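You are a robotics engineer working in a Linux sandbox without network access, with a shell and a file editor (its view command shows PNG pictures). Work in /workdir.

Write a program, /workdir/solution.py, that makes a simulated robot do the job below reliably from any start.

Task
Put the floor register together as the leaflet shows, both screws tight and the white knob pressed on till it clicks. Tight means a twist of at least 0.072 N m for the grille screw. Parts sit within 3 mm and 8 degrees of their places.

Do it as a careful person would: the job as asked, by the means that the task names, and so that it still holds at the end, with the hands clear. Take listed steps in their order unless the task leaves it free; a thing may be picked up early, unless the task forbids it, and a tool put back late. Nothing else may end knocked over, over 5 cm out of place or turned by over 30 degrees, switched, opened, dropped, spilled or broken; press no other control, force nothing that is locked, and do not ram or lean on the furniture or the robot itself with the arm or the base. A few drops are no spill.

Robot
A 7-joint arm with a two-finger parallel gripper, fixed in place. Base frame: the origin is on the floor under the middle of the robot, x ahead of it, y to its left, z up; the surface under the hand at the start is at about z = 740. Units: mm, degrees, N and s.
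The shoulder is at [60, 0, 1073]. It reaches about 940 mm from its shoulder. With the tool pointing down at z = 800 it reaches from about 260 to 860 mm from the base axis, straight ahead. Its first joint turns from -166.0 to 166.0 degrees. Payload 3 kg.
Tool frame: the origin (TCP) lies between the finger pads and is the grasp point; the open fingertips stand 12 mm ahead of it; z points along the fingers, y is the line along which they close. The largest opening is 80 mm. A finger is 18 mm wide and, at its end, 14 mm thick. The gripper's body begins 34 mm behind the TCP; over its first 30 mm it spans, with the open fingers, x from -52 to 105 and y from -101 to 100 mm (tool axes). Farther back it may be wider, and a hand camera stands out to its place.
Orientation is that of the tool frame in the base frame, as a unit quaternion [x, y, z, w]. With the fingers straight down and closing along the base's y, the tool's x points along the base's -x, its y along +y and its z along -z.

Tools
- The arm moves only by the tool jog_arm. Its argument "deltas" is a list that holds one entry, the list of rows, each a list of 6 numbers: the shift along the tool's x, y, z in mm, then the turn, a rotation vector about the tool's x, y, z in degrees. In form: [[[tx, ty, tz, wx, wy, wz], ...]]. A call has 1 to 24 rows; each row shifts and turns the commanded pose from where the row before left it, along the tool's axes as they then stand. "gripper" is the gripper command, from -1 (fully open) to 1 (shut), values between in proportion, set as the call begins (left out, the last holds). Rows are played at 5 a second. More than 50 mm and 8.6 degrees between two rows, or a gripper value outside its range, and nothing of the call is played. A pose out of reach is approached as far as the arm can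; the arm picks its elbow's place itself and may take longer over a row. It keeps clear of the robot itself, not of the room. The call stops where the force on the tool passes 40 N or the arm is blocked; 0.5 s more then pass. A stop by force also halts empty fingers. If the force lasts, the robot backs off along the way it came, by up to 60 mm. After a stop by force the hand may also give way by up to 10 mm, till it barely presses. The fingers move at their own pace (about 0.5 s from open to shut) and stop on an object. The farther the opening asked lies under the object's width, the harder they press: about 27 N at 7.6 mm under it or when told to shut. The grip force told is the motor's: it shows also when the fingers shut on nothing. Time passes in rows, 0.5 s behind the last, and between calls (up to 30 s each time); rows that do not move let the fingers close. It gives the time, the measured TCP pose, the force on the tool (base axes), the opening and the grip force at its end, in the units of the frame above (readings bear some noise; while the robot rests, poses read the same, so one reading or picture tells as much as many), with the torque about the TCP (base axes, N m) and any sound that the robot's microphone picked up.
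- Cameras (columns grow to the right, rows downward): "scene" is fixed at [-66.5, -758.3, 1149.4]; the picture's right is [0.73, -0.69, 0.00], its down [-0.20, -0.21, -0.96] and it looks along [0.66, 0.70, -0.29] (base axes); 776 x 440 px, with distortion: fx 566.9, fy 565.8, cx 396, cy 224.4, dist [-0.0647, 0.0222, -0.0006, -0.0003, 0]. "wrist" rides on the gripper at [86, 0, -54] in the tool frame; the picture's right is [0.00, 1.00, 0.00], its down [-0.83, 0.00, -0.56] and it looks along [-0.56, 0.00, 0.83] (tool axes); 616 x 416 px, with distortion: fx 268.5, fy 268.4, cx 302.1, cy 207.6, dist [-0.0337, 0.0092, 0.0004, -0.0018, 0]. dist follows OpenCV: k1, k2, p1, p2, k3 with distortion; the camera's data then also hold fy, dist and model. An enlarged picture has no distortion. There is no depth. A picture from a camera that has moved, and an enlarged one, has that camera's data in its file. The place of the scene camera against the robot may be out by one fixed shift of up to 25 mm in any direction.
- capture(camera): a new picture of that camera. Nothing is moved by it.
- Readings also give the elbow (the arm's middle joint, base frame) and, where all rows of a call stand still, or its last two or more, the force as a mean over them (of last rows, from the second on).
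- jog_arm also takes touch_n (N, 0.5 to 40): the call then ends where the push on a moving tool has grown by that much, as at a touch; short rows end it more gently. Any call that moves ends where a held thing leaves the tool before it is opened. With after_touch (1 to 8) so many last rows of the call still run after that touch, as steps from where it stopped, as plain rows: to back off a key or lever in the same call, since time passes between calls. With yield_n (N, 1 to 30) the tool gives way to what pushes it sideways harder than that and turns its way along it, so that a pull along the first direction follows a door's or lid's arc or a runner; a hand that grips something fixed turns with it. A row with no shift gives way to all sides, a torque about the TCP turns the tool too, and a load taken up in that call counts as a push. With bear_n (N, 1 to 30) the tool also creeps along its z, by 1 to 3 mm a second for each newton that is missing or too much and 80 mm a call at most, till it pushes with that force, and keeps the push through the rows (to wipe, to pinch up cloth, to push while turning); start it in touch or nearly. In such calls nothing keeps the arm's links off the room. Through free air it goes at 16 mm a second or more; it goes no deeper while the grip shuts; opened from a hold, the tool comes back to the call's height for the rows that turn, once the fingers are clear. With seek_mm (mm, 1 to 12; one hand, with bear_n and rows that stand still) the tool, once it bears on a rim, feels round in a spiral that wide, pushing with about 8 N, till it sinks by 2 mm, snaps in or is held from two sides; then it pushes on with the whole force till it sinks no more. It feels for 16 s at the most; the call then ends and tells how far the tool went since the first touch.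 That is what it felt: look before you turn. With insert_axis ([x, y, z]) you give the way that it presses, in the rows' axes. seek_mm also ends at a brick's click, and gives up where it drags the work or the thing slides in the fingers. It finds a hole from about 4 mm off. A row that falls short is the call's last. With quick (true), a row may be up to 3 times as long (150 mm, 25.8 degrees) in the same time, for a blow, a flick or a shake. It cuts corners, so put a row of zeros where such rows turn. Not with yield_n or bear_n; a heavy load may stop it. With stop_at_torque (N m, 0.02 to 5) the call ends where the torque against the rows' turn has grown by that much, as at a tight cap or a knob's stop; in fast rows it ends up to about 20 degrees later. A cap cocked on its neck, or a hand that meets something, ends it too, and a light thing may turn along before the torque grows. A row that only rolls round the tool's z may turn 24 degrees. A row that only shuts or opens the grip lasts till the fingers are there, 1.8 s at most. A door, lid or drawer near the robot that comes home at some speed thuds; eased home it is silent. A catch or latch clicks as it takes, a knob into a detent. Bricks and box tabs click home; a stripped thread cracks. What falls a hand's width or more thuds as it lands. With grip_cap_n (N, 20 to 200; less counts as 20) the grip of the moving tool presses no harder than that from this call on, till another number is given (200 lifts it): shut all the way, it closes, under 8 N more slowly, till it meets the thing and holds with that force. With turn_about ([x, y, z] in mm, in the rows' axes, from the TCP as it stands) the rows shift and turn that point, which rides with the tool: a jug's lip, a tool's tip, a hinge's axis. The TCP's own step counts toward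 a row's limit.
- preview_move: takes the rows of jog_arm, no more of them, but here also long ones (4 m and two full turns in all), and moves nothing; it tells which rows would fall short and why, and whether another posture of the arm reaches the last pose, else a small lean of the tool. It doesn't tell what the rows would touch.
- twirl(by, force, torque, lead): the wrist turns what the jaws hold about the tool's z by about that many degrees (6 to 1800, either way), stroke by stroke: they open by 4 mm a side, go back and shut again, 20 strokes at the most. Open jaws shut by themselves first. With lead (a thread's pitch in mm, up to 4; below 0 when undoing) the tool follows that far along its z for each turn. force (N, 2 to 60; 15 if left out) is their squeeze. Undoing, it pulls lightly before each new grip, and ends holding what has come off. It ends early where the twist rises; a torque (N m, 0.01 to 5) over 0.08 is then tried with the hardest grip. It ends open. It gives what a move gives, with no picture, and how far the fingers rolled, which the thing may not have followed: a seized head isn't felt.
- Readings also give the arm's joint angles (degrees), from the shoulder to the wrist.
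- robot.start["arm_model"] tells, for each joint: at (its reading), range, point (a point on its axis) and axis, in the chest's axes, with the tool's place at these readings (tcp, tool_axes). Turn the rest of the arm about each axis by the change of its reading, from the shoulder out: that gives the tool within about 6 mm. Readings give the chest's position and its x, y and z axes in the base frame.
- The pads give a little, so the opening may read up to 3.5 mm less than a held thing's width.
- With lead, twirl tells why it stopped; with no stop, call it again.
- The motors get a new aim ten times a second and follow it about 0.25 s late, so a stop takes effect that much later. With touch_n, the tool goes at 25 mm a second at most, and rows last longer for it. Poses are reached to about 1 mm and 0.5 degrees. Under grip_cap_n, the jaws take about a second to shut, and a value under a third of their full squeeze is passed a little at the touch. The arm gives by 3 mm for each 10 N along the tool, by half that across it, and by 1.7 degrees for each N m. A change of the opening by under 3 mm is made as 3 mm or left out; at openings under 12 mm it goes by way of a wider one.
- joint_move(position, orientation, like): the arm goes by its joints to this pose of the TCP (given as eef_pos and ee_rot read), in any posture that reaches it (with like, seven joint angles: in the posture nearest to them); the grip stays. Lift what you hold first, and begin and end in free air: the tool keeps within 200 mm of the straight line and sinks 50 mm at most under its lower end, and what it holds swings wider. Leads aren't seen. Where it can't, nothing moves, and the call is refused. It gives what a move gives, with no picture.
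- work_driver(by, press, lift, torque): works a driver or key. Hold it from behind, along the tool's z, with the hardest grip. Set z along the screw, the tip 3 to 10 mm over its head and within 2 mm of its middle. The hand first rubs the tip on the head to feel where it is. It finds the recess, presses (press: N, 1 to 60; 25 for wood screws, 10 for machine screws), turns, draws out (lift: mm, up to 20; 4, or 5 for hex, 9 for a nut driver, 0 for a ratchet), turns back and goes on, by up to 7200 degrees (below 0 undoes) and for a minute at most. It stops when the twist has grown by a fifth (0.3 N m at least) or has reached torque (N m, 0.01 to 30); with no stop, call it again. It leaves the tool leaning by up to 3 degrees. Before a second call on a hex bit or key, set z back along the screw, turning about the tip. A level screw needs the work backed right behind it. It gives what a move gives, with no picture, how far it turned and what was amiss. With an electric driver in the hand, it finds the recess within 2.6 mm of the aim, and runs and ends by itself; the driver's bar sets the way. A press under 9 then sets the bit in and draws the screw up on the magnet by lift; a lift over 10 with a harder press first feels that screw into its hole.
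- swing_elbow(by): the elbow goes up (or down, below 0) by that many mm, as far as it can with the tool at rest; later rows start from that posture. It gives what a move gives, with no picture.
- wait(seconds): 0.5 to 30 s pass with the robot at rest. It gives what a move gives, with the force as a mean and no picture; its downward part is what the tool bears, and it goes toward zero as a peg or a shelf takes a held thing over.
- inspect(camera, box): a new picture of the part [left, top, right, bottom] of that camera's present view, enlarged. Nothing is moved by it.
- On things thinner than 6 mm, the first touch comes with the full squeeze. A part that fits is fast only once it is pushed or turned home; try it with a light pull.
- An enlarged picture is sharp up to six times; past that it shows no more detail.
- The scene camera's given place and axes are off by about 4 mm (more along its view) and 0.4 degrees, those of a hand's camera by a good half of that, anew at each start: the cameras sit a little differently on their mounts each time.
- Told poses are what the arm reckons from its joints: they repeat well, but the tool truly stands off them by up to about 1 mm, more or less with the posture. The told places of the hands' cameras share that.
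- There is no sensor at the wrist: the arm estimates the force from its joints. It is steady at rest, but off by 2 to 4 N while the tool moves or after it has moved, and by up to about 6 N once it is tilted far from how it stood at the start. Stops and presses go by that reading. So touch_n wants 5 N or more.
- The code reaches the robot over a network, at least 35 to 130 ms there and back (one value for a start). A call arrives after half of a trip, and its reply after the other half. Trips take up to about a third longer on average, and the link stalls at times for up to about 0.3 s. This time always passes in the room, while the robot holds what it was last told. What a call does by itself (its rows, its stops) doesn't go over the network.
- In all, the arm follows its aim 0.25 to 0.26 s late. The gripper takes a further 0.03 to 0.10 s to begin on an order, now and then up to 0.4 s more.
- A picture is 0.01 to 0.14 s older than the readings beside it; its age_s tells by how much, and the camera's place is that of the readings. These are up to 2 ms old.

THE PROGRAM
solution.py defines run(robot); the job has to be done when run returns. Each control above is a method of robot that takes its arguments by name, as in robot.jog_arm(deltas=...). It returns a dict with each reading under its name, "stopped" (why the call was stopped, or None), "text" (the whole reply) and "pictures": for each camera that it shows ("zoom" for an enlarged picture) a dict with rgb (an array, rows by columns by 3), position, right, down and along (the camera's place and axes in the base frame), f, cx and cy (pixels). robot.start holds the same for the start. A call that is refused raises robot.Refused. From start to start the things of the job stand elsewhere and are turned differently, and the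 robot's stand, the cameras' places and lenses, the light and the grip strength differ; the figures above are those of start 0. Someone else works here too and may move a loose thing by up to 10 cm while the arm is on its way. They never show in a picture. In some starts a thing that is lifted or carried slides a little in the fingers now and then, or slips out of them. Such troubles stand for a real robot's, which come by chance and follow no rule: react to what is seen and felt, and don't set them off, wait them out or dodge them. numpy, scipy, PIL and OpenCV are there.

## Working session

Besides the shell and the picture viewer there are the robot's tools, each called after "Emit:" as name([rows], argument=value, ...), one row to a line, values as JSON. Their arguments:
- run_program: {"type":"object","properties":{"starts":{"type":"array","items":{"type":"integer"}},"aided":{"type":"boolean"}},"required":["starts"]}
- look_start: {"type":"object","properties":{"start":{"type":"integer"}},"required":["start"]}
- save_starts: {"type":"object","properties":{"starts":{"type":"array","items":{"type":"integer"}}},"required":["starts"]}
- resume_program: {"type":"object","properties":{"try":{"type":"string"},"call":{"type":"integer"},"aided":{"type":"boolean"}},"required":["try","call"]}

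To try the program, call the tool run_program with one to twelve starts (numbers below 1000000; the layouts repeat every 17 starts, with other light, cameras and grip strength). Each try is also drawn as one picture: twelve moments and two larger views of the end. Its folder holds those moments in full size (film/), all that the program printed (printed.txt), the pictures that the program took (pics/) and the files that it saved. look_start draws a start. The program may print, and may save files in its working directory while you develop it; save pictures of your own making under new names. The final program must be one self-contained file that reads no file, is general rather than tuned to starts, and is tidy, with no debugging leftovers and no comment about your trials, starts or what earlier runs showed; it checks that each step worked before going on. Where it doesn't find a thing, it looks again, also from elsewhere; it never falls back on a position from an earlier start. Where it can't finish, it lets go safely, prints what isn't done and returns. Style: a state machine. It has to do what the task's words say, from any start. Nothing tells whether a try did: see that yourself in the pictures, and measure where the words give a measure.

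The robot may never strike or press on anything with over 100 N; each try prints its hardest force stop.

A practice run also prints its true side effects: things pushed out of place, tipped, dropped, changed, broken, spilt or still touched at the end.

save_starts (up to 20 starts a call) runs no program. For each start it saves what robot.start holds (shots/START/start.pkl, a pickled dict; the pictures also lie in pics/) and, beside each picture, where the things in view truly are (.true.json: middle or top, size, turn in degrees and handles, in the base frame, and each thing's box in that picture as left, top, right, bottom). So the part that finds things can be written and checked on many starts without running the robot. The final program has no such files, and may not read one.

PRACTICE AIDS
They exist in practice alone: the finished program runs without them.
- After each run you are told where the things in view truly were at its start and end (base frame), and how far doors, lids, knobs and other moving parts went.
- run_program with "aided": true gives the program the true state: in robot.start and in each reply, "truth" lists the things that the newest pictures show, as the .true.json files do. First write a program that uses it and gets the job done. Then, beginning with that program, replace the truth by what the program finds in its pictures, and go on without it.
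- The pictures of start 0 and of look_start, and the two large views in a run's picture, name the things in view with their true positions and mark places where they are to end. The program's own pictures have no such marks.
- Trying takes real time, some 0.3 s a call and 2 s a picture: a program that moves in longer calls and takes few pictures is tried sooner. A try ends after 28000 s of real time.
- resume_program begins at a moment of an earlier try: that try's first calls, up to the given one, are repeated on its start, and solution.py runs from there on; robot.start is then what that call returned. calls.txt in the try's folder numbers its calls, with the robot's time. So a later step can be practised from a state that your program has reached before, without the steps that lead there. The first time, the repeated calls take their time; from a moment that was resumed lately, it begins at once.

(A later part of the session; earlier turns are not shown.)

```bash
cd /workdir && cat dev/p4_job.py
```

```text
# ---------------------------------------------------------------- finding and handling things

class Sought(NamedTuple):
    """How a kind of thing is sought: by which mark at which level, and how it lies from there."""
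    shape: Shape
    mark: Shape
    level: float
    yaws: range
    apart: tuple
    least: float
    lies: tuple = ((0, 0, 0, 0, 0, 0),)


class Long(NamedTuple):
    """A long thing in any attitude shows its tone within radius of its spine's x axis."""
    shape: Shape
    tone: str
    spine: np.ndarray
    length: float
    radius: float
    spins: tuple


class Grip(NamedTuple):
    """Where a thing can be pinched: the point, the line along which, and its width there."""
    point: tuple
    across: tuple
    width: float
    cost: float = 0.0


SOUGHT = {
    "grille": Sought(GRILLE, GRILLE, 11, range(0, 180, 2), (250, 100), 0.35),
    "tie bar": Sought(BAR, BAR, 22, range(0, 180, 2), (250, 30), 0.25, ((0, 0, 5, 0, 0, 0),)),
    "driver": Sought(DRIVER_CAPS, DRIVER, 16, range(0, 360, 3), (40, 40), 0.12, (DRIVER_LIE,)),
    "louver": Sought(LOUVER, BLADE, 1, range(0, 180, 4), (30, 80), 0.2,
                     ((-2.5, 0, 0, 0, 0, 0), (2.5, 0, 0, 0, 0, 180))),
    "knob": Sought(KNOB, KNOB, 17, range(1), (30, 30), 0.3),
    "screw": Sought(SCREW, SCREW, 6, range(0, 360, 30), (25, 25), 0.3),
    "block": Sought(BLOCK, BLOCK, 15, range(0, 180, 6), (70, 40), 0.23),
}
LONG = {
    "louver": Long(LOUVER, "brass", make_pose([-17.1, 0, 2.5], turn_z(90)), 102, 7, tuple(range(0, 360, 30))),
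    "tie bar": Long(BAR, "red", make_pose([0, 0, 12]), 276, 16, tuple(range(0, 360, 30))),
    "grille": Long(GRILLE_RIM, "copper", make_pose([0, 0, 9]), 350, 80, (0, 10, -10, 20, -20, 32, -32)),
    "driver": Long(DRIVER_CAPS, "brass", make_pose([25.5, 0, 0]), 101, 22, (0,)),
}
GRIPS = {
    "louver": [Grip((0, 0, 14), (0, 1, 0), 12), Grip((0, 0, 14), (1, 0, 0), 16, 1)]
    + [Grip((0, y, 1.5), (1, 0, 0), 39.5, 3) for y in (-26, 26)]
    + [Grip((x, y, 1), (0, 0, 1), 3, 3) for x in (-14, 14) for y in (-26, 26)],
    "tie bar": [Grip((0, 0, 36), (0, 1, 0), 4), Grip((0, 0, 49), (1, 0, 0), 5.5),
                Grip((0, 0, 34), (1, 0, 0), 15, 6)],
    "grille": [Grip((0, 0, 8), (0, 1, 0), 22)],
    "driver": [Grip((x, 0, 0), (0, 1, 0), 32, abs(x - 22) / 8) for x in (4, 22)],
    "knob": [Grip((0, 0, 8), (0, 1, 0), 19.5), Grip((0, 0, 9), (0, 0, 1), 18, 2)],
}
LAYING_TURNS = np.array([hand_down(0, tilt, roll) for tilt in range(-46, 43, 2) for roll in range(-14, 15, 2)])
ROUND_ABOUT = {"driver": (1, 0, 0), "knob": (0, 0, 1)}
# How far a load keeps from the open register until it has to go over it.
BERTH = {"louver": 55, "screw": 30, "knob": 30}
FLAT = (8, 8, 0, 0, 0, 8)
TIP_REACH = 12.5
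CLEARANCE = 22.0


class Hands:
    """Looking, moving, picking up and putting down; the job's steps build on these.

    held is the thing in the fingers, with its pose in the tool's axes. stray is a thing that was
    let go or lost and has not been seen since, with the pose that it is thought to have.
    """

    def __init__(self, robot):
        self.robot = robot
        self.arm = Arm(robot)
        self.camera = Camera(robot, self.arm)
        self.bench = None
        self.calibrated = False
        self.surveys = itertools.count()
        self.chance = np.random.default_rng(0)
        self.held, self.stray = None, None
        self.home, self.widths = None, None

    # -- moving

    def load(self):
        """Points over the held thing, in the tool's axes."""
        if self.held is None:
            return ()
        return apply(self.held.pose, np.concatenate([skin(b, 10) for b in BULK[self.held.kind]]))

    def clear_level(self, pose, opening, load):
        """The lowest level, from this pose up, with room to spare; else that with most room."""
        rooms = {}
        for lift in (0, 8, 16, 28, 40, 55, 70, 90, 115, 150, 200, 270, 350):
            rooms[lift] = self.bench.room(raised(pose, lift), opening, load=load)
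            if rooms[lift] >= CLEARANCE:
                break
        lift = max(rooms, key=lambda lift: rooms[lift] - lift / 100)
        if rooms[lift] < 3:
            raise Trouble("no free way for the hand")
        return pose[2, 3] + lift

    def travel(self, goal, width=None):
        """To the goal, over whatever stands in the way; a load goes no higher than need be."""
        arm, load = self.arm, self.load()
        start, opening, step = arm.aim, max(arm.width, width or 0), 28 if self.held else 40
        if self.bench.room(goal, opening, load=load) < -1:
            raise Trouble("no room for the hand")
        corners = np.array([start[:2, 3], goal[:2, 3]])
        if self.held and self.held.kind in BERTH:
            corners = self.bench.way_round(start[:3, 3], goal[:3, 3], BERTH[self.held.kind])
        run = np.r_[0, np.cumsum(np.linalg.norm(np.diff(corners, axis=0), axis=1) + 0.1)]
        poses = [start.copy()] + way(start, goal, math.inf, 7.5, fewest=run[-1] / (step - 2))
        for pose, at in zip(poses, np.linspace(0, run[-1], len(poses))):
            pose[:2, 3] = [np.interp(at, run, corners[:, axis]) for axis in (0, 1)]
            if self.held:
                pose[2, 3] = min(start[2, 3], goal[2, 3])
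        levels = [self.clear_level(pose, opening, load) for pose in poses]
        for index, pose in enumerate(poses):
            pose[2, 3] = max(levels[max(0, index - 1):index + 2])
        options = {} if width is None else {"gripper": 1 - width / 40}
        arm.go(*poses, goal, step=step, **options)

    def cheapest(self, offers, but=(), least_room=1.5, spare=0.0, load=()):
        """Of (cost, pose, opening, ...) offers, the best for cost, free room and easy reach."""
        best, least = None, np.inf
        for offer in sorted(offers, key=lambda offer: offer[0]):
            strain = self.arm.strain(offer[1])
            cost = offer[0] + 6 * strain ** 2
            if strain < 1.15 and cost < least:
                room = self.bench.room(offer[1], offer[2], but, load, spare)
                cost += 0.06 * max(0, 12 - room) ** 2
                if room >= least_room and cost < least:
                    best, least = (cost,) + offer[1:], cost
        return best

    def free_spots(self):
        spots = [self.bench.at(x, y) for x in range(-440, 441, 55) for y in range(-170, 101, 45)]
        return [spot for spot in spots
                if min(thing.distance(spot[None]) for thing in self.bench.things) > 50]

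    # -- looking

    def face(self, target, distance, yaw=None, elevation=80, width=None):
        """Takes the camera to look at the target from about that side."""
        yaw = heading(target) if yaw is None else yaw
        offers = [(abs(aside) / 20 + lower / 8 + (farther - 1) * 8,
                   self.camera.vantage(target, distance * farther, yaw + aside, elevation - lower),
                   max(self.arm.width, width or 0))
                  for aside in (0, 20, -20, 45, -45, 90, -90, 180)
                  for lower in (0, 10, 20, 32) for farther in (1, 1.3, 1.7)]
        best = self.cheapest([offer for offer in offers if self.arm.strain(offer[1]) < 0.7],
                             least_room=20)
        if best is None:
            raise OutOfReach("no place to look from")
        with contextlib.suppress(OutOfReach):
            self.travel(best[1], width)

    def snap(self, target, span):
        """An enlarged picture that reaches span to either side of the target."""
        lens = self.arm.pose @ self.camera.mount
        return self.camera.take(target + box(span, 0.6 * span, 0) @ lens[:3, :3].T)

    def view(self, target, distance, yaw=None, elevation=80, span=None, width=None):
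        self.face(target, distance, yaw, elevation, width)
        return self.camera.take() if span is None else self.snap(target, span)

    def close_up(self, shape, pose, margin):
        """A picture of a shape from where the hand stands."""
        around = box(*[(low - margin, high + margin) for low, high
                       in zip(shape.corners.min(0), shape.corners.max(0))])
        return self.camera.take(apply(pose, around))

    def lookouts(self, again):
        """Takes the camera over each part of the table in turn, the nearest first."""
        spots = [(-300, -120), (-420, 120), (0, 0), (400, 120), (300, -120)] if again else [
            (-370, -30), (0, 20), (370, -30)]
        while spots:
            spot = min(spots, key=lambda s: np.linalg.norm(self.bench.at(*s) - self.arm.pose[:3, 3]))
            spots.remove(spot)
            try:
                self.face(self.bench.at(*spot), 400 if again else 440,
                          yaw_of(self.bench.pose) + (110 if again else 90), 85, 4 if again else 80)
            except OutOfReach:
                continue
            yield spot

    def survey(self):
        """Pictures of the whole table, and in them the loose things that are not known yet."""
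        bench = self.bench
        pictures = [self.camera.take() for _ in self.lookouts(again=next(self.surveys) % 2)]
        self.find_leaflet(pictures)
        for kind, count in self.wanted().items():
            if len(bench.all(kind)) < count:
                self.find(kind, count, pictures)

    def wanted(self):
        raise NotImplementedError

    def find_leaflet(self, pictures):
        bench = self.bench
        known = bench.all("leaflet")
        spots = apply(bench.pose, list(itertools.product(range(-320, 321, 8), range(70, 300, 8), [0])))
        guesses = []
        for yaw in yaw_of(bench.pose) + np.arange(-30, 31, 3):
            contrast = outline_contrast(LEAFLET, pictures, spots, turn_z(yaw))
            guesses.append((contrast.max(), make_pose(spots[contrast.argmax()], turn_z(yaw))))
        guesses.sort(key=lambda guess: -guess[0])
        best = best_fit(fit_shape(LEAFLET, pictures, pose, FLAT, 8, slack=1.5) for _, pose in guesses[:3])
        if best.score > 0.35:
            bench.forget(*known)
            bench.add("leaflet", best.pose)
        elif not known:
            raise Trouble("the leaflet is not in sight")

    def find(self, kind, count, pictures):
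        sought, bench = SOUGHT[kind], self.bench
        hiders = bench.hiders([t for t in bench.things if t.kind in ("stand", "screw")], 1)
        plan = Plan(pictures, nudged(bench.pose, [-10, 10, sought.level, 0, 0, 0]), (565, 285), 2,
                    hiders)
        matches = plan.search(sought.mark, sought.yaws, 7, sought.apart, count + 3, sought.least)
        fits = [(fit_shape(sought.shape, pictures, nudged(pose, lie), FLAT, 8, hiders, 1.2), match)
                for pose, match in matches for lie in sought.lies]
        for fit, _ in sorted(fits, key=lambda pair: -pair[0].score * pair[1]):
            body = apply(fit.pose, sought.shape.middle + box(4, 4, 0) - sought.shape.middle[2] * UP)
            fresh = all(thing.distance(body) > 8 for thing in bench.all(kind))
            if fresh and fit.score > 0.42 and len(bench.all(kind)) < count:
                bench.add(kind, fit.pose)

    def need(self, kind):
        """The known things of a kind; looks for them, twice if need be, where there is none."""
        for _ in range(2):
            if not self.bench.all(kind):
                self.survey()
        if not self.bench.all(kind):
            self.stray = Thing(kind, self.bench.pose)
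            raise Trouble(f"no {kind} in sight")
        return self.bench.all(kind)

    def lose(self, thing, why):
        """The trouble that a known thing has to be sought anew."""
        self.bench.forget(thing)
        self.stray = thing
        return Trouble(why)

    def refit(self, thing, shape, pictures, spread=FLAT, reach=8, least=0.55):
        """Corrects a thing's pose from nearer pictures."""
        hiders = self.bench.hiders([thing] + self.bench.all("stand") + self.bench.all("louver"))
        fit = fit_shape(shape, pictures, thing.pose, spread, reach, hiders)
        if fit.score < least:
            raise self.lose(thing, f"the {thing.kind} is not where it was")
        thing.pose = fit.pose

    def check_hold(self, shape, picture, spread, reach=6, least=0.5, about=0.0):
        """Measures how the held thing sits in the fingers; spread holds at x = about."""
        hand, pivot = self.arm.pose, make_pose([about, 0, 0])
        shape = Shape(*[(tone, corners - [about, 0, 0]) for tone, corners in shape.solids],
                      sharp=shape.sharp)
        guess = hand @ self.held.pose @ pivot
        fit = best_fit(fit_shape(shape, [picture], raised(guess, -sag), spread, near)
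                       for sag, near in ((0, 1.5), (2.5, 1.5), (5, 1.5), (0, reach)))
        if fit.score < least:
            raise Trouble(f"the {self.held.kind} does not sit in the fingers as it should")
        self.held.pose = inverse(hand) @ fit.pose @ inverse(pivot)

    # -- finding a thing in any attitude

    def lookalikes(self, margin):
        """The parts of known things whose colour could be taken for another thing's."""
        return [(pose, corners + margin * np.sign(corners - corners.mean(0)))
                for thing in self.bench.things if thing.kind not in ("frame", "grille", "wall")
                for pose, corners in thing.boxes()[:1]]

    def search(self, kind, place):
        """The pose of a thing that was last known near the place, or None."""
        spots = [self.bench.at(x, y) for x in (-420, -210, 0, 210, 420) for y in (-150, 50)]
        spots.sort(key=lambda spot: np.linalg.norm(spot - place))
        for spot in [np.r_[place[:2], TABLE]] + spots:
            with contextlib.suppress(OutOfReach):
                pose = self.search_long(kind, spot) if kind in LONG else self.search_small(kind, spot)
                if pose is not None:
                    return pose
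        return None

    def search_small(self, kind, spot):
        sought, bench = SOUGHT[kind], self.bench
        picture = self.view(spot, 300, None, 86, 170, 80)
        hiders = [apply(*part) for part in self.lookalikes(1)] if kind == "screw" else []
        plan = Plan([picture], make_pose(spot + sought.level * UP), (200, 200), 1, hiders)
        for pose, _ in plan.search(sought.mark, sought.yaws, 5, sought.apart, 3, 0.8 * sought.least):
            pixel = picture.project(apply(pose, sought.mark.middle * [1, 1, 0]))
            level = bench.level_under(picture.on_level(pixel, TABLE + 70))
            place = picture.on_level(pixel, level + sought.level)
            if bench.bears(place):
                pose = self.locate_screw(place) if kind == "screw" else self.locate_knob(place - 7.5 * UP)
                if pose is not None:
                    return pose
        return None

    def locate_screw(self, place):
        """Looks at a brass speck from two sides; gives its pose if it is a screw."""
        pictures, rays = [], []
        for side, elevation in ((-35, 82), (45, 55)):
            try:
                picture = self.view(place, 165, heading(place) + side, elevation, span=34, width=40)
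            except OutOfReach:
                return None
            pixel = picture.speck("brass", place, 25, (40, 260))
            if pixel is None:
                return None
            pictures.append(picture)
            rays.append((picture.eye, picture.ray(pixel)))
            place = picture.on_level(pixel, place[2])
        middle = meeting(rays, place)
        for picture, (eye, ray) in zip(pictures, rays):
            picture.pose = shifted(picture.pose, middle - eye - ((middle - eye) @ ray) * ray)
        guesses = [nudged(make_pose(middle, turn_z(yaw) @ turn([0, pitch, 0])), [-6.5, 0, 0, 0, 0, 0])
                   for pitch in range(-81, 90, 18) for yaw in range(0, 360, 15)]
        guesses.sort(key=lambda pose: -sum(
            sample(p.tone("brass"), p.project(apply(pose, SCREW.corners * 0.9))).mean() for p in pictures))
        best = best_fit(fit_shape(SCREW, pictures, guess, (3, 3, 3, 0, 25, 25), 3, slack=0.5)
                        for guess in guesses[:4])
        return best.pose if best.score > 0.5 else None

    def locate_knob(self, middle):
        """Looks at a white speck from three sides; gives its pose if it is the knob."""
        pictures, fits = self.three_views(middle, 42), []
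        for pitch, pace in ((0, 360), (30, 60), (60, 30), (90, 10), (120, 30), (150, 60), (180, 360)):
            for yaw in range(0, 360, pace):
                rot = turn_z(yaw) @ turn([0, pitch, 0])
                each = [fit_shape(KNOB_BODY, [picture], make_pose(middle - 9 * rot[:, 2], rot),
                                  (4, 4, 4, 0, 0, 0), 6, slack=0.3) for picture in pictures]
                rays = [(picture.eye, unit(apply(fit.pose, [0, 0, 9]) - picture.eye))
                        for picture, fit in zip(pictures, each)]
                score = np.mean([fit.score for fit in each]) + 0.05 * (pitch % 90 == 0)
                fits.append(Fit(make_pose(meeting(rays, middle), rot), score, 0))
        best = best_fit(fits)
        middle, rot = best.pose[:3, 3], best.pose[:3, :3]
        if abs(rot[2, 2]) > 0.99:
            face = middle + drum(2, [(9, 1.5), (9, 6.2)])
            bore, ring = sample(pictures[1].tone("white"), pictures[1].project(face)).reshape(2, -1).mean(1)
            rot = turn([0, 180 * (bore < ring - 0.4), 0])
        return make_pose(middle - 9 * rot[:, 2], rot) if best.score > 0.5 else None

    def three_views(self, place, span):
        return [self.view(place, 120 + 0.8 * span, heading(place) + side, elevation, span, 80)
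                for side, elevation in ((50, 62), (0, 88), (-50, 62))]

    def spines(self, kind, pictures, place, half):
        """The ends of the stretches of line round a place where a long thing may lie."""
        long = LONG[kind]
        pitch = 2.5 if long.radius < 10 else 4.0
        axes = [np.arange(at - half, at + half, pitch) for at in place[:2]]
        heights = np.arange(1, 230 if kind == "driver" else 100, pitch)
        points = carve(pictures, long.tone, np.stack(np.meshgrid(*axes, TABLE + heights), -1).reshape(-1, 3))
        points = points[self.bench.bears(points)]
        for pose, corners in self.lookalikes(5):
            points = points[box_gaps(corners, apply(inverse(pose), points)) > 0]
        points = points[::len(points) // 3000 + 1]
        for _ in range(3):
            if len(points) > 20:
                ends, near = line_through(points, long.radius, long.length, self.chance)
                points = points[~near]
                if np.linalg.norm(ends[1] - ends[0]) > 0.25 * long.length:
                    yield ends

    def search_long(self, kind, spot):
        long = LONG[kind]
        span = max(190, 0.75 * long.length)
        for ends in self.spines(kind, self.three_views(spot + 20 * UP, span), spot, span):
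            middle, close = ends.mean(0), 0.6 * long.length + 50
            pictures = self.three_views(middle, close)
            for nearer in itertools.islice(self.spines(kind, pictures, middle, close), 1):
                fit = self.fit_long(long, pictures, nearer)
                if fit.score > 0.45:
                    return fit.pose
        return None

    @staticmethod
    def fit_long(long, pictures, ends):
        """The best fit of a long thing whose spine runs through the ends."""
        fits = []
        for first, last in (ends, ends[::-1]):
            along, unseen = unit(last - first), long.length - np.linalg.norm(last - first)
            rot = turn_z(heading(along)) @ turn([0, angle_between(along, UP) - 90, 0])
            for slide, spin in itertools.product((-0.5, 0, 0.5) if unseen > 8 else (0,), long.spins):
                spine = make_pose(ends.mean(0) + slide * unseen * along, rot @ turn([spin, 0, 0]))
                fit = fit_shape(long.shape, pictures, spine @ inverse(long.spine),
                                (5, 5, 5, 10, 10, 10), 7, slack=0.8)
                if apply(fit.pose, long.shape.corners)[:, 2].min() > TABLE - 4:
                    fits.append(fit._replace(score=fit.score + 0.05 * (fit.pose[2, 2] - 1)))
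        return best_fit(fits)

    # -- picking up and putting down

    def take_hold(self, thing, grasp, widths):
        """From above the grasp: down, shut, and check that the opening lies within widths."""
        arm = self.arm
        above = arm.aim[2, 3] - grasp[2, 3]
        arm.go(raised(grasp, above), step=15)
        if arm.feel(-(above - 3) * UP, 10, step=5):
            raise self.lose(thing, f"something is in the way of the {thing.kind}")
        arm.settle(grasp, (1.0, 0.8, 0.8), 2, touch_n=12)
        self.shut_on(thing, widths)

    def pinch(self, thing, grip, widths, aside=0.0, sink=2.5):
        """From above the grip: down till the fingertips touch, aside as far as is free, and shut."""
        arm = self.arm
        arm.go(raised(grip, arm.aim[2, 3] - grip[2, 3]), step=15)
        touched = arm.feel((grip[2, 3] + 14 - arm.aim[2, 3]) * UP, 10, step=5)
        if not touched:
            arm.settle(raised(grip, 14), (0.6, 0.6, 0.8), 3, touch_n=12)
            arm.feel(-(14 + sink) * UP, 6)
        if arm.pose[2, 3] > grip[2, 3] + 2.5:
            raise self.lose(thing, f"something is in the way of the {thing.kind}")
        if aside:
            arm.rise(1.5)
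            arm.feel(aside * unit(grip[:3, 0] * [1, 1, 0]), 5, step=1)
            arm.feel(-2.5 * UP, 5, step=1)
        self.shut_on(thing, widths)

    def shut_on(self, thing, widths):
        arm = self.arm
        opening = arm.width
        if not widths[0] < arm.grip(0) < widths[1]:
            arm.grip(opening)
            raise self.lose(thing, f"the fingers missed the {thing.kind}")
        self.bench.forget(thing)
        self.held, self.stray = Thing(thing.kind, inverse(arm.pose) @ thing.pose), None
        self.home, self.widths = thing.pose, widths

    def centre_hold(self, point=(0, 0, 0), across=(0, 1, 0)):
        """The jaws have centred this point of the held thing, and squared its sides there."""
        hold = self.held.pose
        line = hold[:3, :3] @ across
        rot = turn_onto(line, [0, np.sign(line[1]), 0]) @ hold[:3, :3]
        self.held.pose = make_pose(apply(hold, point) * [1, 0, 1] - rot @ point, rot)

    def hand_for(self, pose):
        """The hand's pose that brings the held thing to this pose."""
        return pose @ inverse(self.held.pose)

    def tip(self):
        """Where the working end of the held screw, driver or knob is."""
        return apply(self.arm.pose @ self.held.pose, [TIPS[self.held.kind], 0, 0])

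    def tip_is_at(self, point, direction):
        """A touch has shown that, along this direction, the tip is level with the point."""
        shift = direction * ((point - self.tip()) @ direction)
        self.held.pose = shifted(self.held.pose, shift @ self.arm.pose[:3, :3])

    def upright(self, tip, yaw):
        """The hand that holds the screw or driver plumb, with its tip at that point."""
        hold = self.held.pose
        rot = turn_onto(hand_down(yaw) @ hold[:3, 0], -UP) @ hand_down(yaw)
        return make_pose(tip - rot @ apply(hold, [TIPS[self.held.kind], 0, 0]), rot)

    def slant(self):
        """By how much the held screw or driver points off the fingers' line, toward the camera."""
        return math.degrees(math.atan2(self.held.pose[0, 0], self.held.pose[2, 0]))

    def propped(self, tip, yaw, lean, tilt):
        """The hand, so tilted, with the held thing's tip at a point and its shaft leaning so."""
        pivot = tip - TIPS[self.held.kind] * hand_down(yaw, lean)[:, 2]
        return make_pose(pivot - hand_down(yaw, tilt) @ self.held.place, hand_down(yaw, tilt))

    def swivelled(self, slant):
        """The held thing has been swung in the fingers to this slant."""
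        self.held.pose = make_pose(self.held.place,
                                   turn([0, slant - self.slant(), 0]) @ self.held.pose[:3, :3])

    def put_down(self, pose):
        """Lowers the held thing to about this pose until it rests there, and lets go."""
        self.travel(raised(self.hand_for(pose), 25))
        if not self.arm.feel(-17 * UP, 8, step=3):
            self.arm.feel(-16 * UP, 6)
        self.let_go(self.arm.width + 12, 50)

    def let_go(self, width, height):
        self.arm.grip(width)
        self.held, self.stray = None, Thing(self.held.kind, self.arm.pose @ self.held.pose)
        self.arm.rise(min(height, 15), step=5)
        self.arm.rise(height - min(height, 15), step=25)

    # -- righting a thing that lies awkwardly

    @staticmethod
    def righting(kind, up, turns):
        """(cost, turn): of these turns of the hand, the one that brings the tool's up nearest to up."""
        leans = np.degrees(np.arccos(np.clip(turns[:, 2] @ up, -1, 1)))
        costs = leans / (2 if kind == "tie bar" else 6) + 3 * np.abs(turns[:, 2, 1])
        return costs.min(), turns[costs.argmin()]

    def grip_offers(self, thing, pose, grip):
        """(cost, hand, opening, pose, grip) for each way to put the fingers round this grip."""
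        point = apply(pose, grip.point)
        turns = LAYING_TURNS[LAYING_TURNS[:, 2, 0] > -(grip.point[2] + 18) / 100]
        for across in np.outer((1, -1), pose[:3, :3] @ grip.across):
            slope = 90 - angle_between(across, UP)
            rolls = {float(np.clip(slope, -most, most)) for most in (4, 12, 22) if abs(slope) < most + 28}
            for roll, tilt in itertools.product(rolls, (-48, -40, -28, -14, 0, 14)):
                rot = turn_z(heading(across) - 90) @ turn([roll, 0, 0]) @ hand_down(0, tilt)
                up = turn_onto(across @ rot, [0, 1, 0]) @ (pose[:3, 2] @ rot)
                cost = (grip.cost + self.righting(thing.kind, up, turns)[0] + abs(tilt) / 15
                        + abs(roll) / 10 + abs(slope - roll) / 4)
                for depth, gap in itertools.product((2, 7, 10.5), (16, 9)):
                    hand = make_pose(point - rot @ [tilt * depth / 90, 0, depth], rot)
                    opening = grip.width + gap
                    sunk = TABLE - apply(hand, np.concatenate(fingertips(opening)))[:, 2].min()
                    if sunk < 1.5:
                        yield (cost + depth / 5 + 12 / gap + self.chance.uniform(0, 1.5),
                               raised(hand, max(sunk, 0)), opening, pose, grip)

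    def plan_rescue(self, thing):
        """Any grip on the thing after which it can be set down about right."""
        axis = np.array(ROUND_ABOUT.get(thing.kind, (0, 0, 0)))
        poses = [thing.pose @ make_pose([0, 0, 0], turn(axis * spin))
                 for spin in (range(0, 360, 15) if axis.any() else [0])]
        offers = [offer for pose in poses for grip in GRIPS[thing.kind]
                  for offer in self.grip_offers(thing, pose, grip)]
        if not axis.any():
            offers = [offer for offer in offers if self.arm.strain(offer[1]) < 1.15 and thing.distance(
                apply(offer[1], hand_skin(2 * math.ceil(offer[2] / 2))), hollow=True) > 1]
        return self.cheapest(offers, [thing], 0.5, spare=3)

    def plan_bed(self, wishes, holds):
        """A pose for the held thing on the table: one of the wishes, or where a hold is easy."""
        hold, load = self.held.pose, self.load()
        low, body = np.r_[load, np.concatenate(fingertips(self.arm.width))], hand_skin(20)
        spare = (body[body[:, 2] < -15] @ LAYING_TURNS[:, 2].T).min(0) - (low @ LAYING_TURNS[:, 2].T).min(0)
        _, lean = self.righting(self.held.kind, hold[:3, 2], LAYING_TURNS[spare > 4.5])
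        lowest = (low @ lean[2]).min()
        beds = [(-20, wish) for wish in wishes] + [
            (0, flat_pose(*spot[:2], yaw_of(self.bench.pose) + yaw))
            for spot in self.free_spots() for yaw in range(0, 360, 45)]
        offers = []
        for cost, bed in beds:
            rot = turn_z(yaw_of(bed) - heading(lean @ hold[:3, 1]) + 90) @ lean
            hand = make_pose([*(bed[:3, 3] - rot @ hold[:3, 3])[:2], TABLE - lowest], rot)
            cost += (np.linalg.norm(hand[:3, 3] - self.arm.pose[:3, 3]) / 80 + self.chance.uniform(0, 1)
                     + 6 * min(self.arm.strain(bed @ easy) for easy in holds))
            offers.append((cost, hand, self.arm.width + 12))
        plan = self.cheapest(offers, least_room=4, spare=8, load=load)
        if plan is None:
            raise Trouble(f"no free place for the {self.held.kind}")
        return plan[1] @ hold
```

```bash
cd /workdir && cat dev/p5_steps.py dev/p6_screws.py
```

```text
# ---------------------------------------------------------------- the job

SLOTS = [-126.0 + 42 * k for k in range(7)]
HOLES = [-163.0, 163.0]
LEDGE, BAR_LEVEL, GRILLE_LEVEL, PLATE, KNOB_LEVEL, STEM_TOP = 12.0, 19.0, 50.0, 61.0, 63.0, 72.0
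HEAD_HEIGHT, KNOB_HEIGHT = 4.0, 18.0
HOLE_TO_END = 14.4
THREAD_PITCH, THREAD_LENGTH = 0.8, 5.0
TIGHT = 0.15
MOST_SLANT = 4.0
MOST_VISITS = 9


class Job(Hands):
    """A state machine: each step does one thing, checks it and names the next step.

    A step that names none leaves the choice to next_task.
    """

    def __init__(self, robot):
        super().__init__(robot)
        self.frame, self.grille = None, None
        self.fitted = {}
        self.empty_holes = list(HOLES)
        self.loose_heads = {}
        self.driver_home = None
        self.done = set()

    def wanted(self):
        counts = {"grille": 1, "tie bar": 1, "driver": 1, "louver": len(self.empty_slots()),
                  "knob": 1, "block": 1}
        return {kind: 0 if kind in self.done else count for kind, count in counts.items()}

    def empty_slots(self):
        return [x for x in SLOTS if x not in self.fitted]

    def in_frame(self, x, z):
        return nudged(self.frame, [x, 0, z, 0, 0, 0])

    # -- the frame

    def find_frame(self):
        arm, camera = self.arm, self.camera
        arm.go(raised(arm.aim, max(0, 400 - arm.height)), gripper=-1.0)
        for azimuth in (0, 40, -40, 80, -80):
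            area = flat_pose(*(turn_z(azimuth) @ [500, 0, 0])[:2], azimuth)
            arm.go(camera.vantage(area[:3, 3], 560, azimuth, 85))
            picture = camera.take()
            plan = Plan([picture], raised(area, 50), (380, 600), 3)
            for pose, _ in plan.search(FRAME_WALLS, range(0, 180, 3), 14, 80, 3, 0.2):
                fit = fit_shape(FRAME, [picture], pose, FLAT, 12, slack=2)
                if fit.score > 0.55 and self.measure_frame(fit.pose, picture):
                    return self.look_round
        raise Trouble("the frame is not in sight")

    def measure_frame(self, pose, overview):
        arm, camera = self.arm, self.camera
        if pose[:2, 1] @ pose[:2, 3] < 0:
            pose = nudged(pose, [0, 0, 0, 0, 0, 180])
        wood = overview.project(apply(pose, skin(box(450, (-250, 100), 0), 15)))
        camera.tint = [float(np.median(sample(hue, wood[overview.shows(wood)])))
                       for hue in overview.hues()]
        above = camera.vantage(apply(pose, [0, 0, RIM_HEIGHT]), 300, yaw_of(pose) + 90, 88)
        for x, y in ((0, 0), (-380, -150), (380, -150), (-300, -250), (300, -250)):
            if not self.calibrated:
                arm.go(shifted(above, pose[:3, :3] @ [x, y, 0]))
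                self.calibrated = camera.calibrate()
        arm.go(above)
        picture = self.close_up(FRAME, pose, 12)
        fit = fit_shape(FRAME, [picture], pose, (8, 8, 3, 0, 0, 8), 10, slack=0.8)
        if fit.score < 0.7:
            return False
        pose = raised(fit.pose, TABLE - fit.pose[2, 3])
        self.bench = Bench(pose)
        self.frame = max((pose, nudged(pose, [0, 0, 0, 0, 0, 180])),
                         key=lambda frame: self.post_glint(picture, frame))
        self.bench.add("frame", self.frame)
        return True

    @staticmethod
    def post_glint(picture, frame):
        """How bright the posts' tops are, were the frame to face this way."""
        tops = [[x - 17 + side + across, y, 27.5] for x in SLOTS for side in (-6.8, 6.8)
                for y in (-48.5, 48.5) for across in (-0.7, 0, 0.7)]
        return -sample(picture.tone("dark"), picture.project(apply(frame, tops))).mean()

    def look_round(self):
        self.survey()
        if any(len(self.bench.all(kind)) < count for kind, count in self.wanted().items()
               if kind != "block"):
            self.survey()
        for bar in self.bench.all("tie bar"):
            self.note_stand(bar)

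    # -- louvers

    def plan_louver(self, louver):
        """(cost, grasp, opening): a grip across the fork that also reaches an empty slot."""
        offers = []
        for side, tilt in itertools.product((0, 180), (0, -10, 8)):
            seated = make_pose([0, 0, 18], hand_down(side, tilt))
            strain = min(self.arm.strain(self.in_frame(x, LEDGE) @ seated) for x in self.empty_slots())
            for height, roll in ((18, 0), (23, 0), (23, 4), (23, -4), (23, 9), (23, -9)):
                hold = make_pose([0, 0, height], hand_down(side, tilt, roll))
                cost = abs(tilt) / 4 + abs(roll) / 2 + (height - 18) / 2 + 6 * strain ** 2
                if strain < 1.15:
                    offers.append((cost, louver.pose @ hold, 32))
        return self.cheapest(offers, [louver])

    def take_louver(self):
        louvers = self.need("louver")
        plans = [(self.plan_louver(louver), louver) for louver in louvers]
        plans = [(plan, louver) for plan, louver in plans if plan]
        if not plans:
            raise self.lose(self.chance.choice(louvers), "no louver lies handy")
        (_, grasp, _), louver = max(plans, key=lambda pair: self.arm.strain(
            self.in_frame(0, LEDGE) @ inverse(pair[1].pose) @ pair[0][1]) - 0.02 * pair[0][0])
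        hold = inverse(louver.pose) @ grasp
        self.travel(raised(grasp, 65), width=32)
        self.refit(louver, LOUVER, [self.close_up(LOUVER, louver.pose, 12)])
        self.take_hold(louver, louver.pose @ hold, (9, 14))
        self.centre_hold()
        self.arm.rise(25)
        return self.seat_louver

    def refit_frame(self, picture, hiders):
        """The frame as this posture of the arm sees it; only its sides are seen well."""
        fit = fit_shape(FRAME, [picture], self.frame, (0, 2, 2, 0.0, 0.3, 0.2), 3, hiders, 0.6)
        return nudged(self.frame, offset(self.frame, fit.pose) * [0, 1, 0, 0, 0, 1] * (fit.score > 0.5))

    def seat_louver(self):
        arm = self.arm
        slot = min(self.empty_slots(), key=lambda x: arm.strain(self.hand_for(self.in_frame(x, LEDGE))))
        self.travel(self.hand_for(self.in_frame(slot, RIM_HEIGHT + 25)))
        for _ in range(4):
            arm.go(self.hand_for(self.in_frame(slot, RIM_HEIGHT + 7)), step=10)
            picture = self.camera.take(apply(self.in_frame(slot, RIM_HEIGHT), box(40, 66, (0, 15))))
            self.check_hold(ROD, picture, (3, 0.5, 3, 2, 0, 0.3), least=0.6)
            frame = self.refit_frame(picture, LOUVER.placed(arm.pose @ self.held.pose))
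            seat = nudged(frame, [slot, 0, LEDGE, 0, 0, 0])
            arm.settle(self.hand_for(raised(seat, RIM_HEIGHT - LEDGE + 3)), (1.5, 0.4, 1.5))
            if not arm.feel(-(RIM_HEIGHT - LEDGE - 3) * UP, 10, step=3):
                arm.feel(-9 * UP)
            if (arm.pose @ self.held.pose)[2, 3] < seat[2, 3] + 1.8:
                break
        else:
            raise Trouble("the louver does not go down into its notches")
        self.let_go(26, 60)
        if not self.louver_seated(slot, self.close_up(LOUVER, seat, 10)):
            raise Trouble("the louver is not seen in its notches")
        self.note_fitted("louver", self.in_frame(slot, LEDGE))

    def louver_seated(self, slot, picture):
        seat = self.in_frame(slot, LEDGE)
        fit = fit_shape(LOUVER, [picture], seat, (4, 1, 0, 0, 0, 4), 5)
        miss = offset(seat, fit.pose)
        return fit.score > 0.35 and abs(miss[0]) < 3.5 and abs(miss[5]) < 3

    def check_louvers(self):
        picture = self.view(self.in_frame(0, LEDGE)[:3, 3], 290, yaw_of(self.bench.pose) + 90, 88, 175, 80)
        for slot in SLOTS:
            if not (self.louver_seated(slot, picture) or self.louver_seated(
                    slot, self.view(self.in_frame(slot, LEDGE)[:3, 3], 200, None, 88, 80, 60))):
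                self.bench.forget(self.fitted[slot])
                self.stray = Thing("louver", self.fitted.pop(slot).pose)
                raise Trouble("a louver does not lie in its notches")
        return self.take_bar

    # -- tie bar

    def note_stand(self, bar):
        """A bar that is off the table sits in its stand."""
        if bar.place[2] > TABLE + 2.5:
            self.bench.forget(*self.bench.all("stand"))
            self.bench.add("stand", raised(bar.pose, TABLE - bar.place[2]))

    def plan_bar(self, bar):
        offers = []
        for end, tilt in itertools.product((0, 180), (0, -10)):
            hold = make_pose([0, 0, 37], hand_down(end, tilt))
            strain = min(self.arm.strain(self.bar_seat(way) @ hold) for way in (0, 180))
            offers.append((abs(tilt) / 4 + 6 * strain ** 2, bar.pose @ hold, 26, hold))
        return self.cheapest(offers, [bar])

    def take_bar(self):
        bar = self.need("tie bar")[0]
        facing = heading(bar.place)
        side = facing + wrap(yaw_of(bar.pose) + 90 - facing, 180)
        pictures = [self.view(apply(bar.pose, BAR.middle), 250, side, 55, span=160)]
        self.refit(bar, BAR, pictures, (8, 8, 0, 0, 0, 8))
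        plan = self.plan_bar(bar)
        if plan is None:
            raise self.lose(bar, "the tie bar does not stand handy")
        _, grasp, width, hold = plan
        self.travel(raised(grasp, 60), width)
        pictures.append(self.camera.take(apply(bar.pose, box(100, 25, (0, 54)))))
        self.refit(bar, BAR, pictures, (3, 3, 1.5, 3, 0.5, 2), 4)
        self.note_stand(bar)
        self.take_hold(bar, bar.pose @ hold, (1.5, 6))
        self.centre_hold((0, 0, 37))
        self.arm.rise(25, step=4)
        return self.seat_bar

    def bar_seat(self, way, frame=None):
        return nudged(self.frame if frame is None else frame, [0, 0, BAR_LEVEL, 0, 0, way])

    def seat_bar(self):
        arm = self.arm
        way = min((0, 180), key=lambda way: arm.strain(self.hand_for(self.bar_seat(way))))
        self.travel(self.hand_for(raised(self.bar_seat(way), 60)))
        for along in (0, 1.5, -1.5, 3, -3):
            arm.go(self.hand_for(raised(self.bar_seat(way), 22)), step=8)
            picture = self.camera.take()
            self.check_hold(BAR, picture, (0, 0.5, 0, 0.3, 0, 1))
            frame = self.refit_frame(picture, [])
            seat = nudged(self.bar_seat(way, frame), [along, 0, 0, 0, 0, 0])
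            arm.settle(self.hand_for(raised(seat, 17)), (0.6, 0.5, 1.5))
            arm.feel(-20 * UP, 10)
            if (arm.pose @ self.held.pose)[2, 3] < seat[2, 3] + 1.8:
                break
        else:
            raise Trouble("the tie bar does not go down onto the pins")
        self.let_go(24, 60)
        self.note_fitted("tie bar", self.bar_seat(0))

    def check_bar(self):
        seat = self.bar_seat(0)
        for aside, elevation in ((90, 50), (110, 60)):
            picture = self.view(apply(seat, BAR.middle), 230, yaw_of(self.bench.pose) + aside, elevation, 160)
            fit = fit_shape(BAR_BACK, [picture], seat, (4, 0.8, 4, 0, 2, 0.5), 5)
            miss = offset(seat, fit.pose)
            if fit.score > 0.4 and abs(miss[0]) < 3 and abs(miss[2]) < 3.5 and abs(miss[4]) < 1.6:
                return self.clear_screws
        self.done.remove("tie bar")
        raise self.lose(self.bench.all("tie bar")[0], "the tie bar does not sit on the pins")

    # -- loose screws

    def find_screws(self, count):
        sought, bench = SOUGHT["screw"], self.bench
        for again in (False, True):
            for x, y in self.lookouts(again) if len(bench.all("screw")) < count else ():
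                tiles = [self.snap(bench.at(x, y + along), 230) for along in (-140, 70)]
                hiders = [solid for thing in bench.things for solid in thing.solids(3)[:2]
                          if thing.kind in ("frame", "leaflet", "driver", "louver", "screw", "head")]
                plan = Plan(tiles, nudged(bench.pose, [np.clip(x, -340, 330), -15, sought.level, 0, 0, 0]),
                            (220, 250), 1, hiders)
                for pose, _ in plan.search(sought.mark, sought.yaws, 5, sought.apart, 3, sought.least):
                    screw = self.locate_screw(apply(pose, [6.5, 0, sought.level]))
                    if screw is not None and all(
                            thing.distance(screw[None, :3, 3]) > 2 for thing in bench.all("screw")):
                        bench.add("screw", screw)
                    if len(bench.all("screw")) >= count:
                        return

    def screw_grip(self, point, yaw, tilt, aside):
        """The hand with its fingertips down on the surface under the point, beside it."""
        rot = hand_down(yaw, tilt)
        hand = make_pose(point - rot @ [aside, 0, 8.5], rot)
        return raised(hand, self.bench.level_under(point) - apply(hand, fingertips(0)[0])[:, 2].min())

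    def plan_shift(self, screw):
        """(cost, grip, opening, aside): any grip on a screw, best across its head."""
        axis, offers = screw.pose[:3, 0], []
        for yaw in np.r_[heading(axis) + np.arange(0, 360, 15), yaw_of(self.frame) + np.arange(0, 360, 90)]:
            along = abs(hand_down(yaw)[:, 1] @ axis)
            point = screw.place + 8 * min(1, 1.5 * along) * axis
            awkward = 8 * along if along < 0.3 else 3 if along > 0.97 else 6
            for tilt, aside in itertools.product((0, 12, -12, 24, -24), (0, 5, -5, 9, -9)):
                cost = (awkward + abs(tilt) / (2 if tilt * aside < 0 else 8) + abs(aside) / 3
                        + 8 * (hand_down(yaw, tilt)[:, 2] @ axis) ** 8 + self.chance.uniform(0, 1.5))
                offers.append((cost, self.screw_grip(point, yaw, tilt, aside), 18 + 12 * along, aside))
        return self.cheapest(offers, [screw], 1.5, spare=6)

    def shift_screw(self, screw, plan):
        """Lays a screw where it can be taken for its hole."""
        _, grip, width, aside = plan
        self.travel(raised(grip, 45), width)
        self.pinch(screw, grip, (2, 22), aside)
        if self.arm.width < 12:
            self.centre_hold()
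        self.arm.rise(20, step=5)
        self.put_down(self.screw_bed())

    def screw_bed(self):
        """A pose for the held screw, lying free on the table with room for the leaning hand."""
        hold, offers = self.held.pose, []
        tilt = min((0, -20, 15, -40), key=lambda t: abs((hand_down(0, t) @ hold[:3, 0])[2] + 0.15) + abs(t) / 150)
        points = np.r_[apply(hold, SCREW.corners), fingertips(0)[0]]
        for spot in self.free_spots():
            for yaw in heading(spot) + np.arange(-90, 181, 45):
                rot = hand_down(yaw, tilt)
                hand = make_pose(spot - rot @ hold[:3, 3], rot)
                hand = raised(hand, TABLE - apply(hand, points)[:, 2].min())
                cost = np.linalg.norm(spot - self.arm.pose[:3, 3]) / 60 + 6 * self.arm.strain(hand)
                offers.append((cost, self.leaning_grip(hand @ hold, -30), 18, hand @ hold))
        plan = self.cheapest(offers, least_room=10, spare=12)
        if plan is None:
            raise Trouble("no free place for the screw")
        return plan[3]

    def leaning_grip(self, screw_pose, tilt):
        """A grip on a lying screw's head that lets its shank stand out beyond the fingertips."""
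        return self.screw_grip(screw_pose[:3, 3], yaw_of(screw_pose) + 180, tilt, tilt / 12)

    def clear_screws(self):
        """Moves aside any screw that would ride on the grille or be roofed over by it."""
        self.find_screws(len(self.empty_holes))
        grille, frame = self.need("grille")[0], self.bench.all("frame")[0]
        for screw in self.bench.all("screw"):
            riding = grille.distance(screw.place[None]) < 12 and screw.place[2] > TABLE + 9
            plan = (riding or frame.distance(screw.place[None]) < 45) and self.plan_shift(screw)
            if plan:
                return self.shift_screw(screw, plan)
        return self.take_grille

    # -- grille

    def plan_grille(self, grille):
        offers = []
        for end, roll in itertools.product((0, 180), (0, 3, -3, 6, -6, 9, -9, 13, -13)):
            hold = make_pose([0, 0, 16], hand_down(end, 0, roll))
            strain = min(self.arm.strain(self.grille_seat(way) @ hold) for way in (0, 180))
            offers.append((abs(roll) / 2 + 6 * strain ** 2, grille.pose @ hold, 34, hold))
        return self.cheapest(offers, [grille])

    def take_grille(self):
        grille = self.need("grille")[0]
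        side = heading(grille.place) + wrap(yaw_of(grille.pose) + 90 - heading(grille.place), 180)
        picture = self.view(apply(grille.pose, GRILLE.middle), 260, side, 85, span=195, width=60)
        self.refit(grille, GRILLE_RIM, [picture], (8, 8, 1.5, 0, 0, 8))
        plan = self.plan_grille(grille)
        if plan is None:
            raise self.lose(grille, "the grille does not lie handy")
        _, grasp, width, hold = plan
        self.travel(raised(grasp, 60), width)
        self.refit(grille, GRILLE, [self.camera.take()], (2, 2, 1, 0, 0, 0.5), 4, 0.4)
        self.take_hold(grille, grille.pose @ hold, (18, 25))
        self.centre_hold((0, 0, 9))
        self.arm.rise(30, step=3)
        return self.seat_grille

    def grille_seat(self, way):
        return nudged(self.frame, [0, 0, GRILLE_LEVEL, 0, 0, way])

    def seat_grille(self):
        arm = self.arm
        seat = min(map(self.grille_seat, (0, 180)), key=lambda seat: arm.strain(self.hand_for(seat)))
        self.travel(self.hand_for(raised(seat, 45)))
        for x, y in ((0, 0), (0, 1), (0, -1), (1.5, 0), (-1.5, 0)):
            arm.go(self.hand_for(raised(seat, 28)), step=8)
            self.check_hold(GRILLE, self.camera.take(), (3, 0.7, 3, 4, 4, 1), 8, 0.28)
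            arm.settle(self.hand_for(nudged(seat, [x, y, 10, 0, 0, 0])), (0.6, 0.5, 1.5))
            arm.feel(-14 * UP, 10)
            if (arm.pose @ self.held.pose)[2, 3] < seat[2, 3] + 1.8:
                break
        else:
            raise Trouble("the grille does not go down into the frame")
        self.let_go(34, 60)
        self.note_fitted("grille", self.grille_seat(0))

    def check_grille(self):
        grille, seat = self.bench.all("grille")[0], self.grille_seat(0)
        for elevation in (88, 70):
            picture = self.view(apply(seat, GRILLE.middle), 300, yaw_of(self.bench.pose) + 90, elevation, 195, 60)
            fit = fit_shape(GRILLE_RIM, [picture], seat, (3, 3, 1, 0, 0, 2), 5, slack=0.8)
            miss = offset(seat, fit.pose)
            if fit.score > 0.5 and np.abs(miss).max() < 3:
                self.grille = grille.pose = nudged(seat, miss * [1, 1, 0, 0, 0, 1])
                return self.take_screw
        self.done.remove("grille")
        raise self.lose(grille, "the grille does not sit on the frame")

    # -- screws into their holes

    def hole(self, x, height=0.0):
        return apply(self.grille, [x, 0, PLATE - GRILLE_LEVEL + height])

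    def proud(self, x):
        """How far the head in this hole has yet to go down."""
        return self.loose_heads[x][2] - self.hole(x, HEAD_HEIGHT)[2]

    def take_screw(self):
        arm, bench = self.arm, self.bench
        self.find_screws(1)
        if not bench.all("screw"):
            self.stray = Thing("screw", make_pose(self.hole(self.empty_holes[-1])))
            raise Trouble("no screw in sight")
        screw = bench.all("screw")[-1]
        pose = self.locate_screw(apply(screw.pose, [6.5, 0, 0]))
        if pose is None:
            raise self.lose(screw, "the screw is not where it was")
        screw.pose, plan = pose, None
        if pose[2, 3] < TABLE + 8 and abs(pose[2, 0] + 0.15) < 0.25:
            screw.pose = nudged(flat_pose(*pose[:2, 3], yaw_of(pose)), SCREW_LIE)
            plan = self.cheapest([(0.1 * (35 + tilt), self.leaning_grip(screw.pose, tilt), 18, tilt)
                                  for tilt in (-35, -28, -20)], [screw], 3, spare=6)
        if plan is None or arm.strain(plan[1]) > 0.85:
            plan = self.plan_shift(screw)
            if plan is None:
                raise self.lose(screw, "a screw lies where the fingers cannot reach it")
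            return self.shift_screw(screw, plan)
        _, grip, width, tilt = plan
        self.travel(raised(grip, 35), width=26)
        self.refit(screw, SCREW, [self.snap(screw.place, 26)], (4, 4, 0, 0, 0, 10), 4, 0.45)
        screw.pose = nudged(flat_pose(*screw.place[:2], yaw_of(screw.pose)), SCREW_LIE)
        arm.grip(width)
        self.pinch(screw, self.leaning_grip(screw.pose, tilt), (6, 10))
        self.centre_hold()
        arm.rise(20, step=5)
        return self.insert_screw

    def nearest(self, holes):
        return min(holes, key=lambda x: np.linalg.norm(self.hole(x) - self.arm.pose[:3, 3]))

    def find_hole(self, x, picture):
        fit = best_fit(fit_shape(HOLE, [picture], make_pose(self.hole(x + along)), (3, 3, 0, 0, 0, 0), 3)
                       for along in (0, 2.5, -2.5))
        if fit.score < 0.6:
            raise Trouble("the screw's hole is not in sight")
        return fit.pose[:3, 3]

    def swing_screw(self, x, outward):
        """Brushes the shank against the grille's end until the screw hangs plumb."""
        arm, yaw = self.arm, heading(outward)
        rot = hand_down(yaw)
        start, low, end = (make_pose(self.hole(x, height) + away * outward - rot @ self.held.place, rot)
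                           for away, height in ((36, 4.6), (20, 4.6), (HOLE_TO_END - 1.3, 14)))
        self.travel(shifted(start, 10 * outward + 22 * UP))
        arm.settle(start, (1, 1, 0.6), touch_n=12)
        arm.go(low, end, step=2, touch_n=18)
        self.swivelled(0)
        self.tip_is_at(self.find_hole(x, self.snap(self.hole(x), 18)) + HOLE_TO_END * outward, outward)
        arm.go(shifted(arm.aim, 2 * outward), shifted(arm.aim, 2 * outward + 14 * UP), step=4)

    def insert_screw(self):
        arm, x = self.arm, self.nearest(self.empty_holes)
        outward = np.sign(x) * self.grille[:3, 0]
        self.swing_screw(x, outward)
        yaw, mouth, spread = heading(outward), self.hole(x), (2.5, 0.7, 0.3, 0, 8, 2)
        for miss in (0, 0, 1, -1, 2, -2):
            arm.go(self.upright(mouth + 9 * UP, yaw), step=5)
            picture = self.snap(mouth + 8 * UP, 26)
            self.check_hold(SCREW, picture, spread, 4, 0.72, TIPS["screw"])
            mouth = self.find_hole(x, picture)
            arm.settle(self.upright(mouth + 2.5 * UP + miss * outward, yaw), (0.4, 0.4, 1))
            touched = arm.feel(-17 * UP, 5, step=1)
            depth = mouth[2] - self.tip()[2]
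            log("depth", depth, self.tip() - mouth)
            if not touched:
                raise Trouble("the screw does not reach its thread")
            if depth > 9:
                break
            if depth < 2.5:
                self.tip_is_at(mouth, UP)
                spread = (0.3, 0.7, 2.5, 0, 8, 2)
        else:
            raise Trouble("the screw does not go into its hole")
        self.let_go(18, 30)
        return self.note_screw(x, mouth + (HEAD_HEIGHT + THREAD_LENGTH) * UP)

    def note_screw(self, x, top):
        """A screw stands in this hole, the top of its head there."""
        self.stray = None
        self.empty_holes.remove(x)
        self.loose_heads[x] = top
        return self.run_in_screw

    def measure_head(self, place):
        """The top of the head of the screw that stands in the hole at this place, or None."""
        mouth = np.r_[place[:2], TABLE + PLATE]
        for aside in (0, 60):
            picture = self.view(mouth + 6 * UP, 130, heading(mouth) + aside, 45, span=26, width=30)
            fit = best_fit(fit_shape(CROWN, [picture], make_pose(mouth + height * UP, turn([0, 90, 0])),
                                     (3, 0.5, 0.5, 0, 0, 0), 3) for height in (2, 4.5, 7))
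            if fit.score > 0.78:
                return fit.pose[:3, 3] + 2 * UP
        return None

    def twirl_screw(self, top, turns):
        """Twirls the head whose top is there, with the fingertips just clear of the grille."""
        arm = self.arm
        hand = make_pose([*top[:2], TABLE + PLATE + TIP_REACH], hand_down(heading(top) + 45))
        self.travel(raised(hand, 30), width=24)
        arm.settle(raised(hand, 14), (0.5, 0.5, 1))
        arm.feel(-17 * UP, 6)
        if arm.pose[2, 3] < hand[2, 3] + 2.5:
            arm.rise(2.5)
            left = 360 * turns
            while left > 150:
                before = arm.reply["time_s"]
                arm.do("twirl", by=min(left, 1800), force=15)
                left -= arm.reply.get("fingers rolled", left)
                if arm.reply["time_s"] < before + 50 or arm.reply["stopped"]:
                    break
            arm.grip(24)
        arm.rise(30)
        arm.unwind()

    def run_in_screw(self):
        """Turns the screw in with the fingers until its head is about down."""
        x = max(self.loose_heads, key=self.proud)
        for _ in range(3):
            if self.proud(x) > 2.4:
                self.twirl_screw(self.loose_heads[x], (self.proud(x) - 1.2) / THREAD_PITCH)
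                top = self.measure_head(self.loose_heads[x])
                if top is None:
                    self.empty_holes.append(x)
                    self.stray = Thing("screw", make_pose(self.loose_heads.pop(x)))
                    raise Trouble("the screw is not seen in its hole")
                self.loose_heads[x] = top
        self.bench.add("head", make_pose(self.hole(x)))
```

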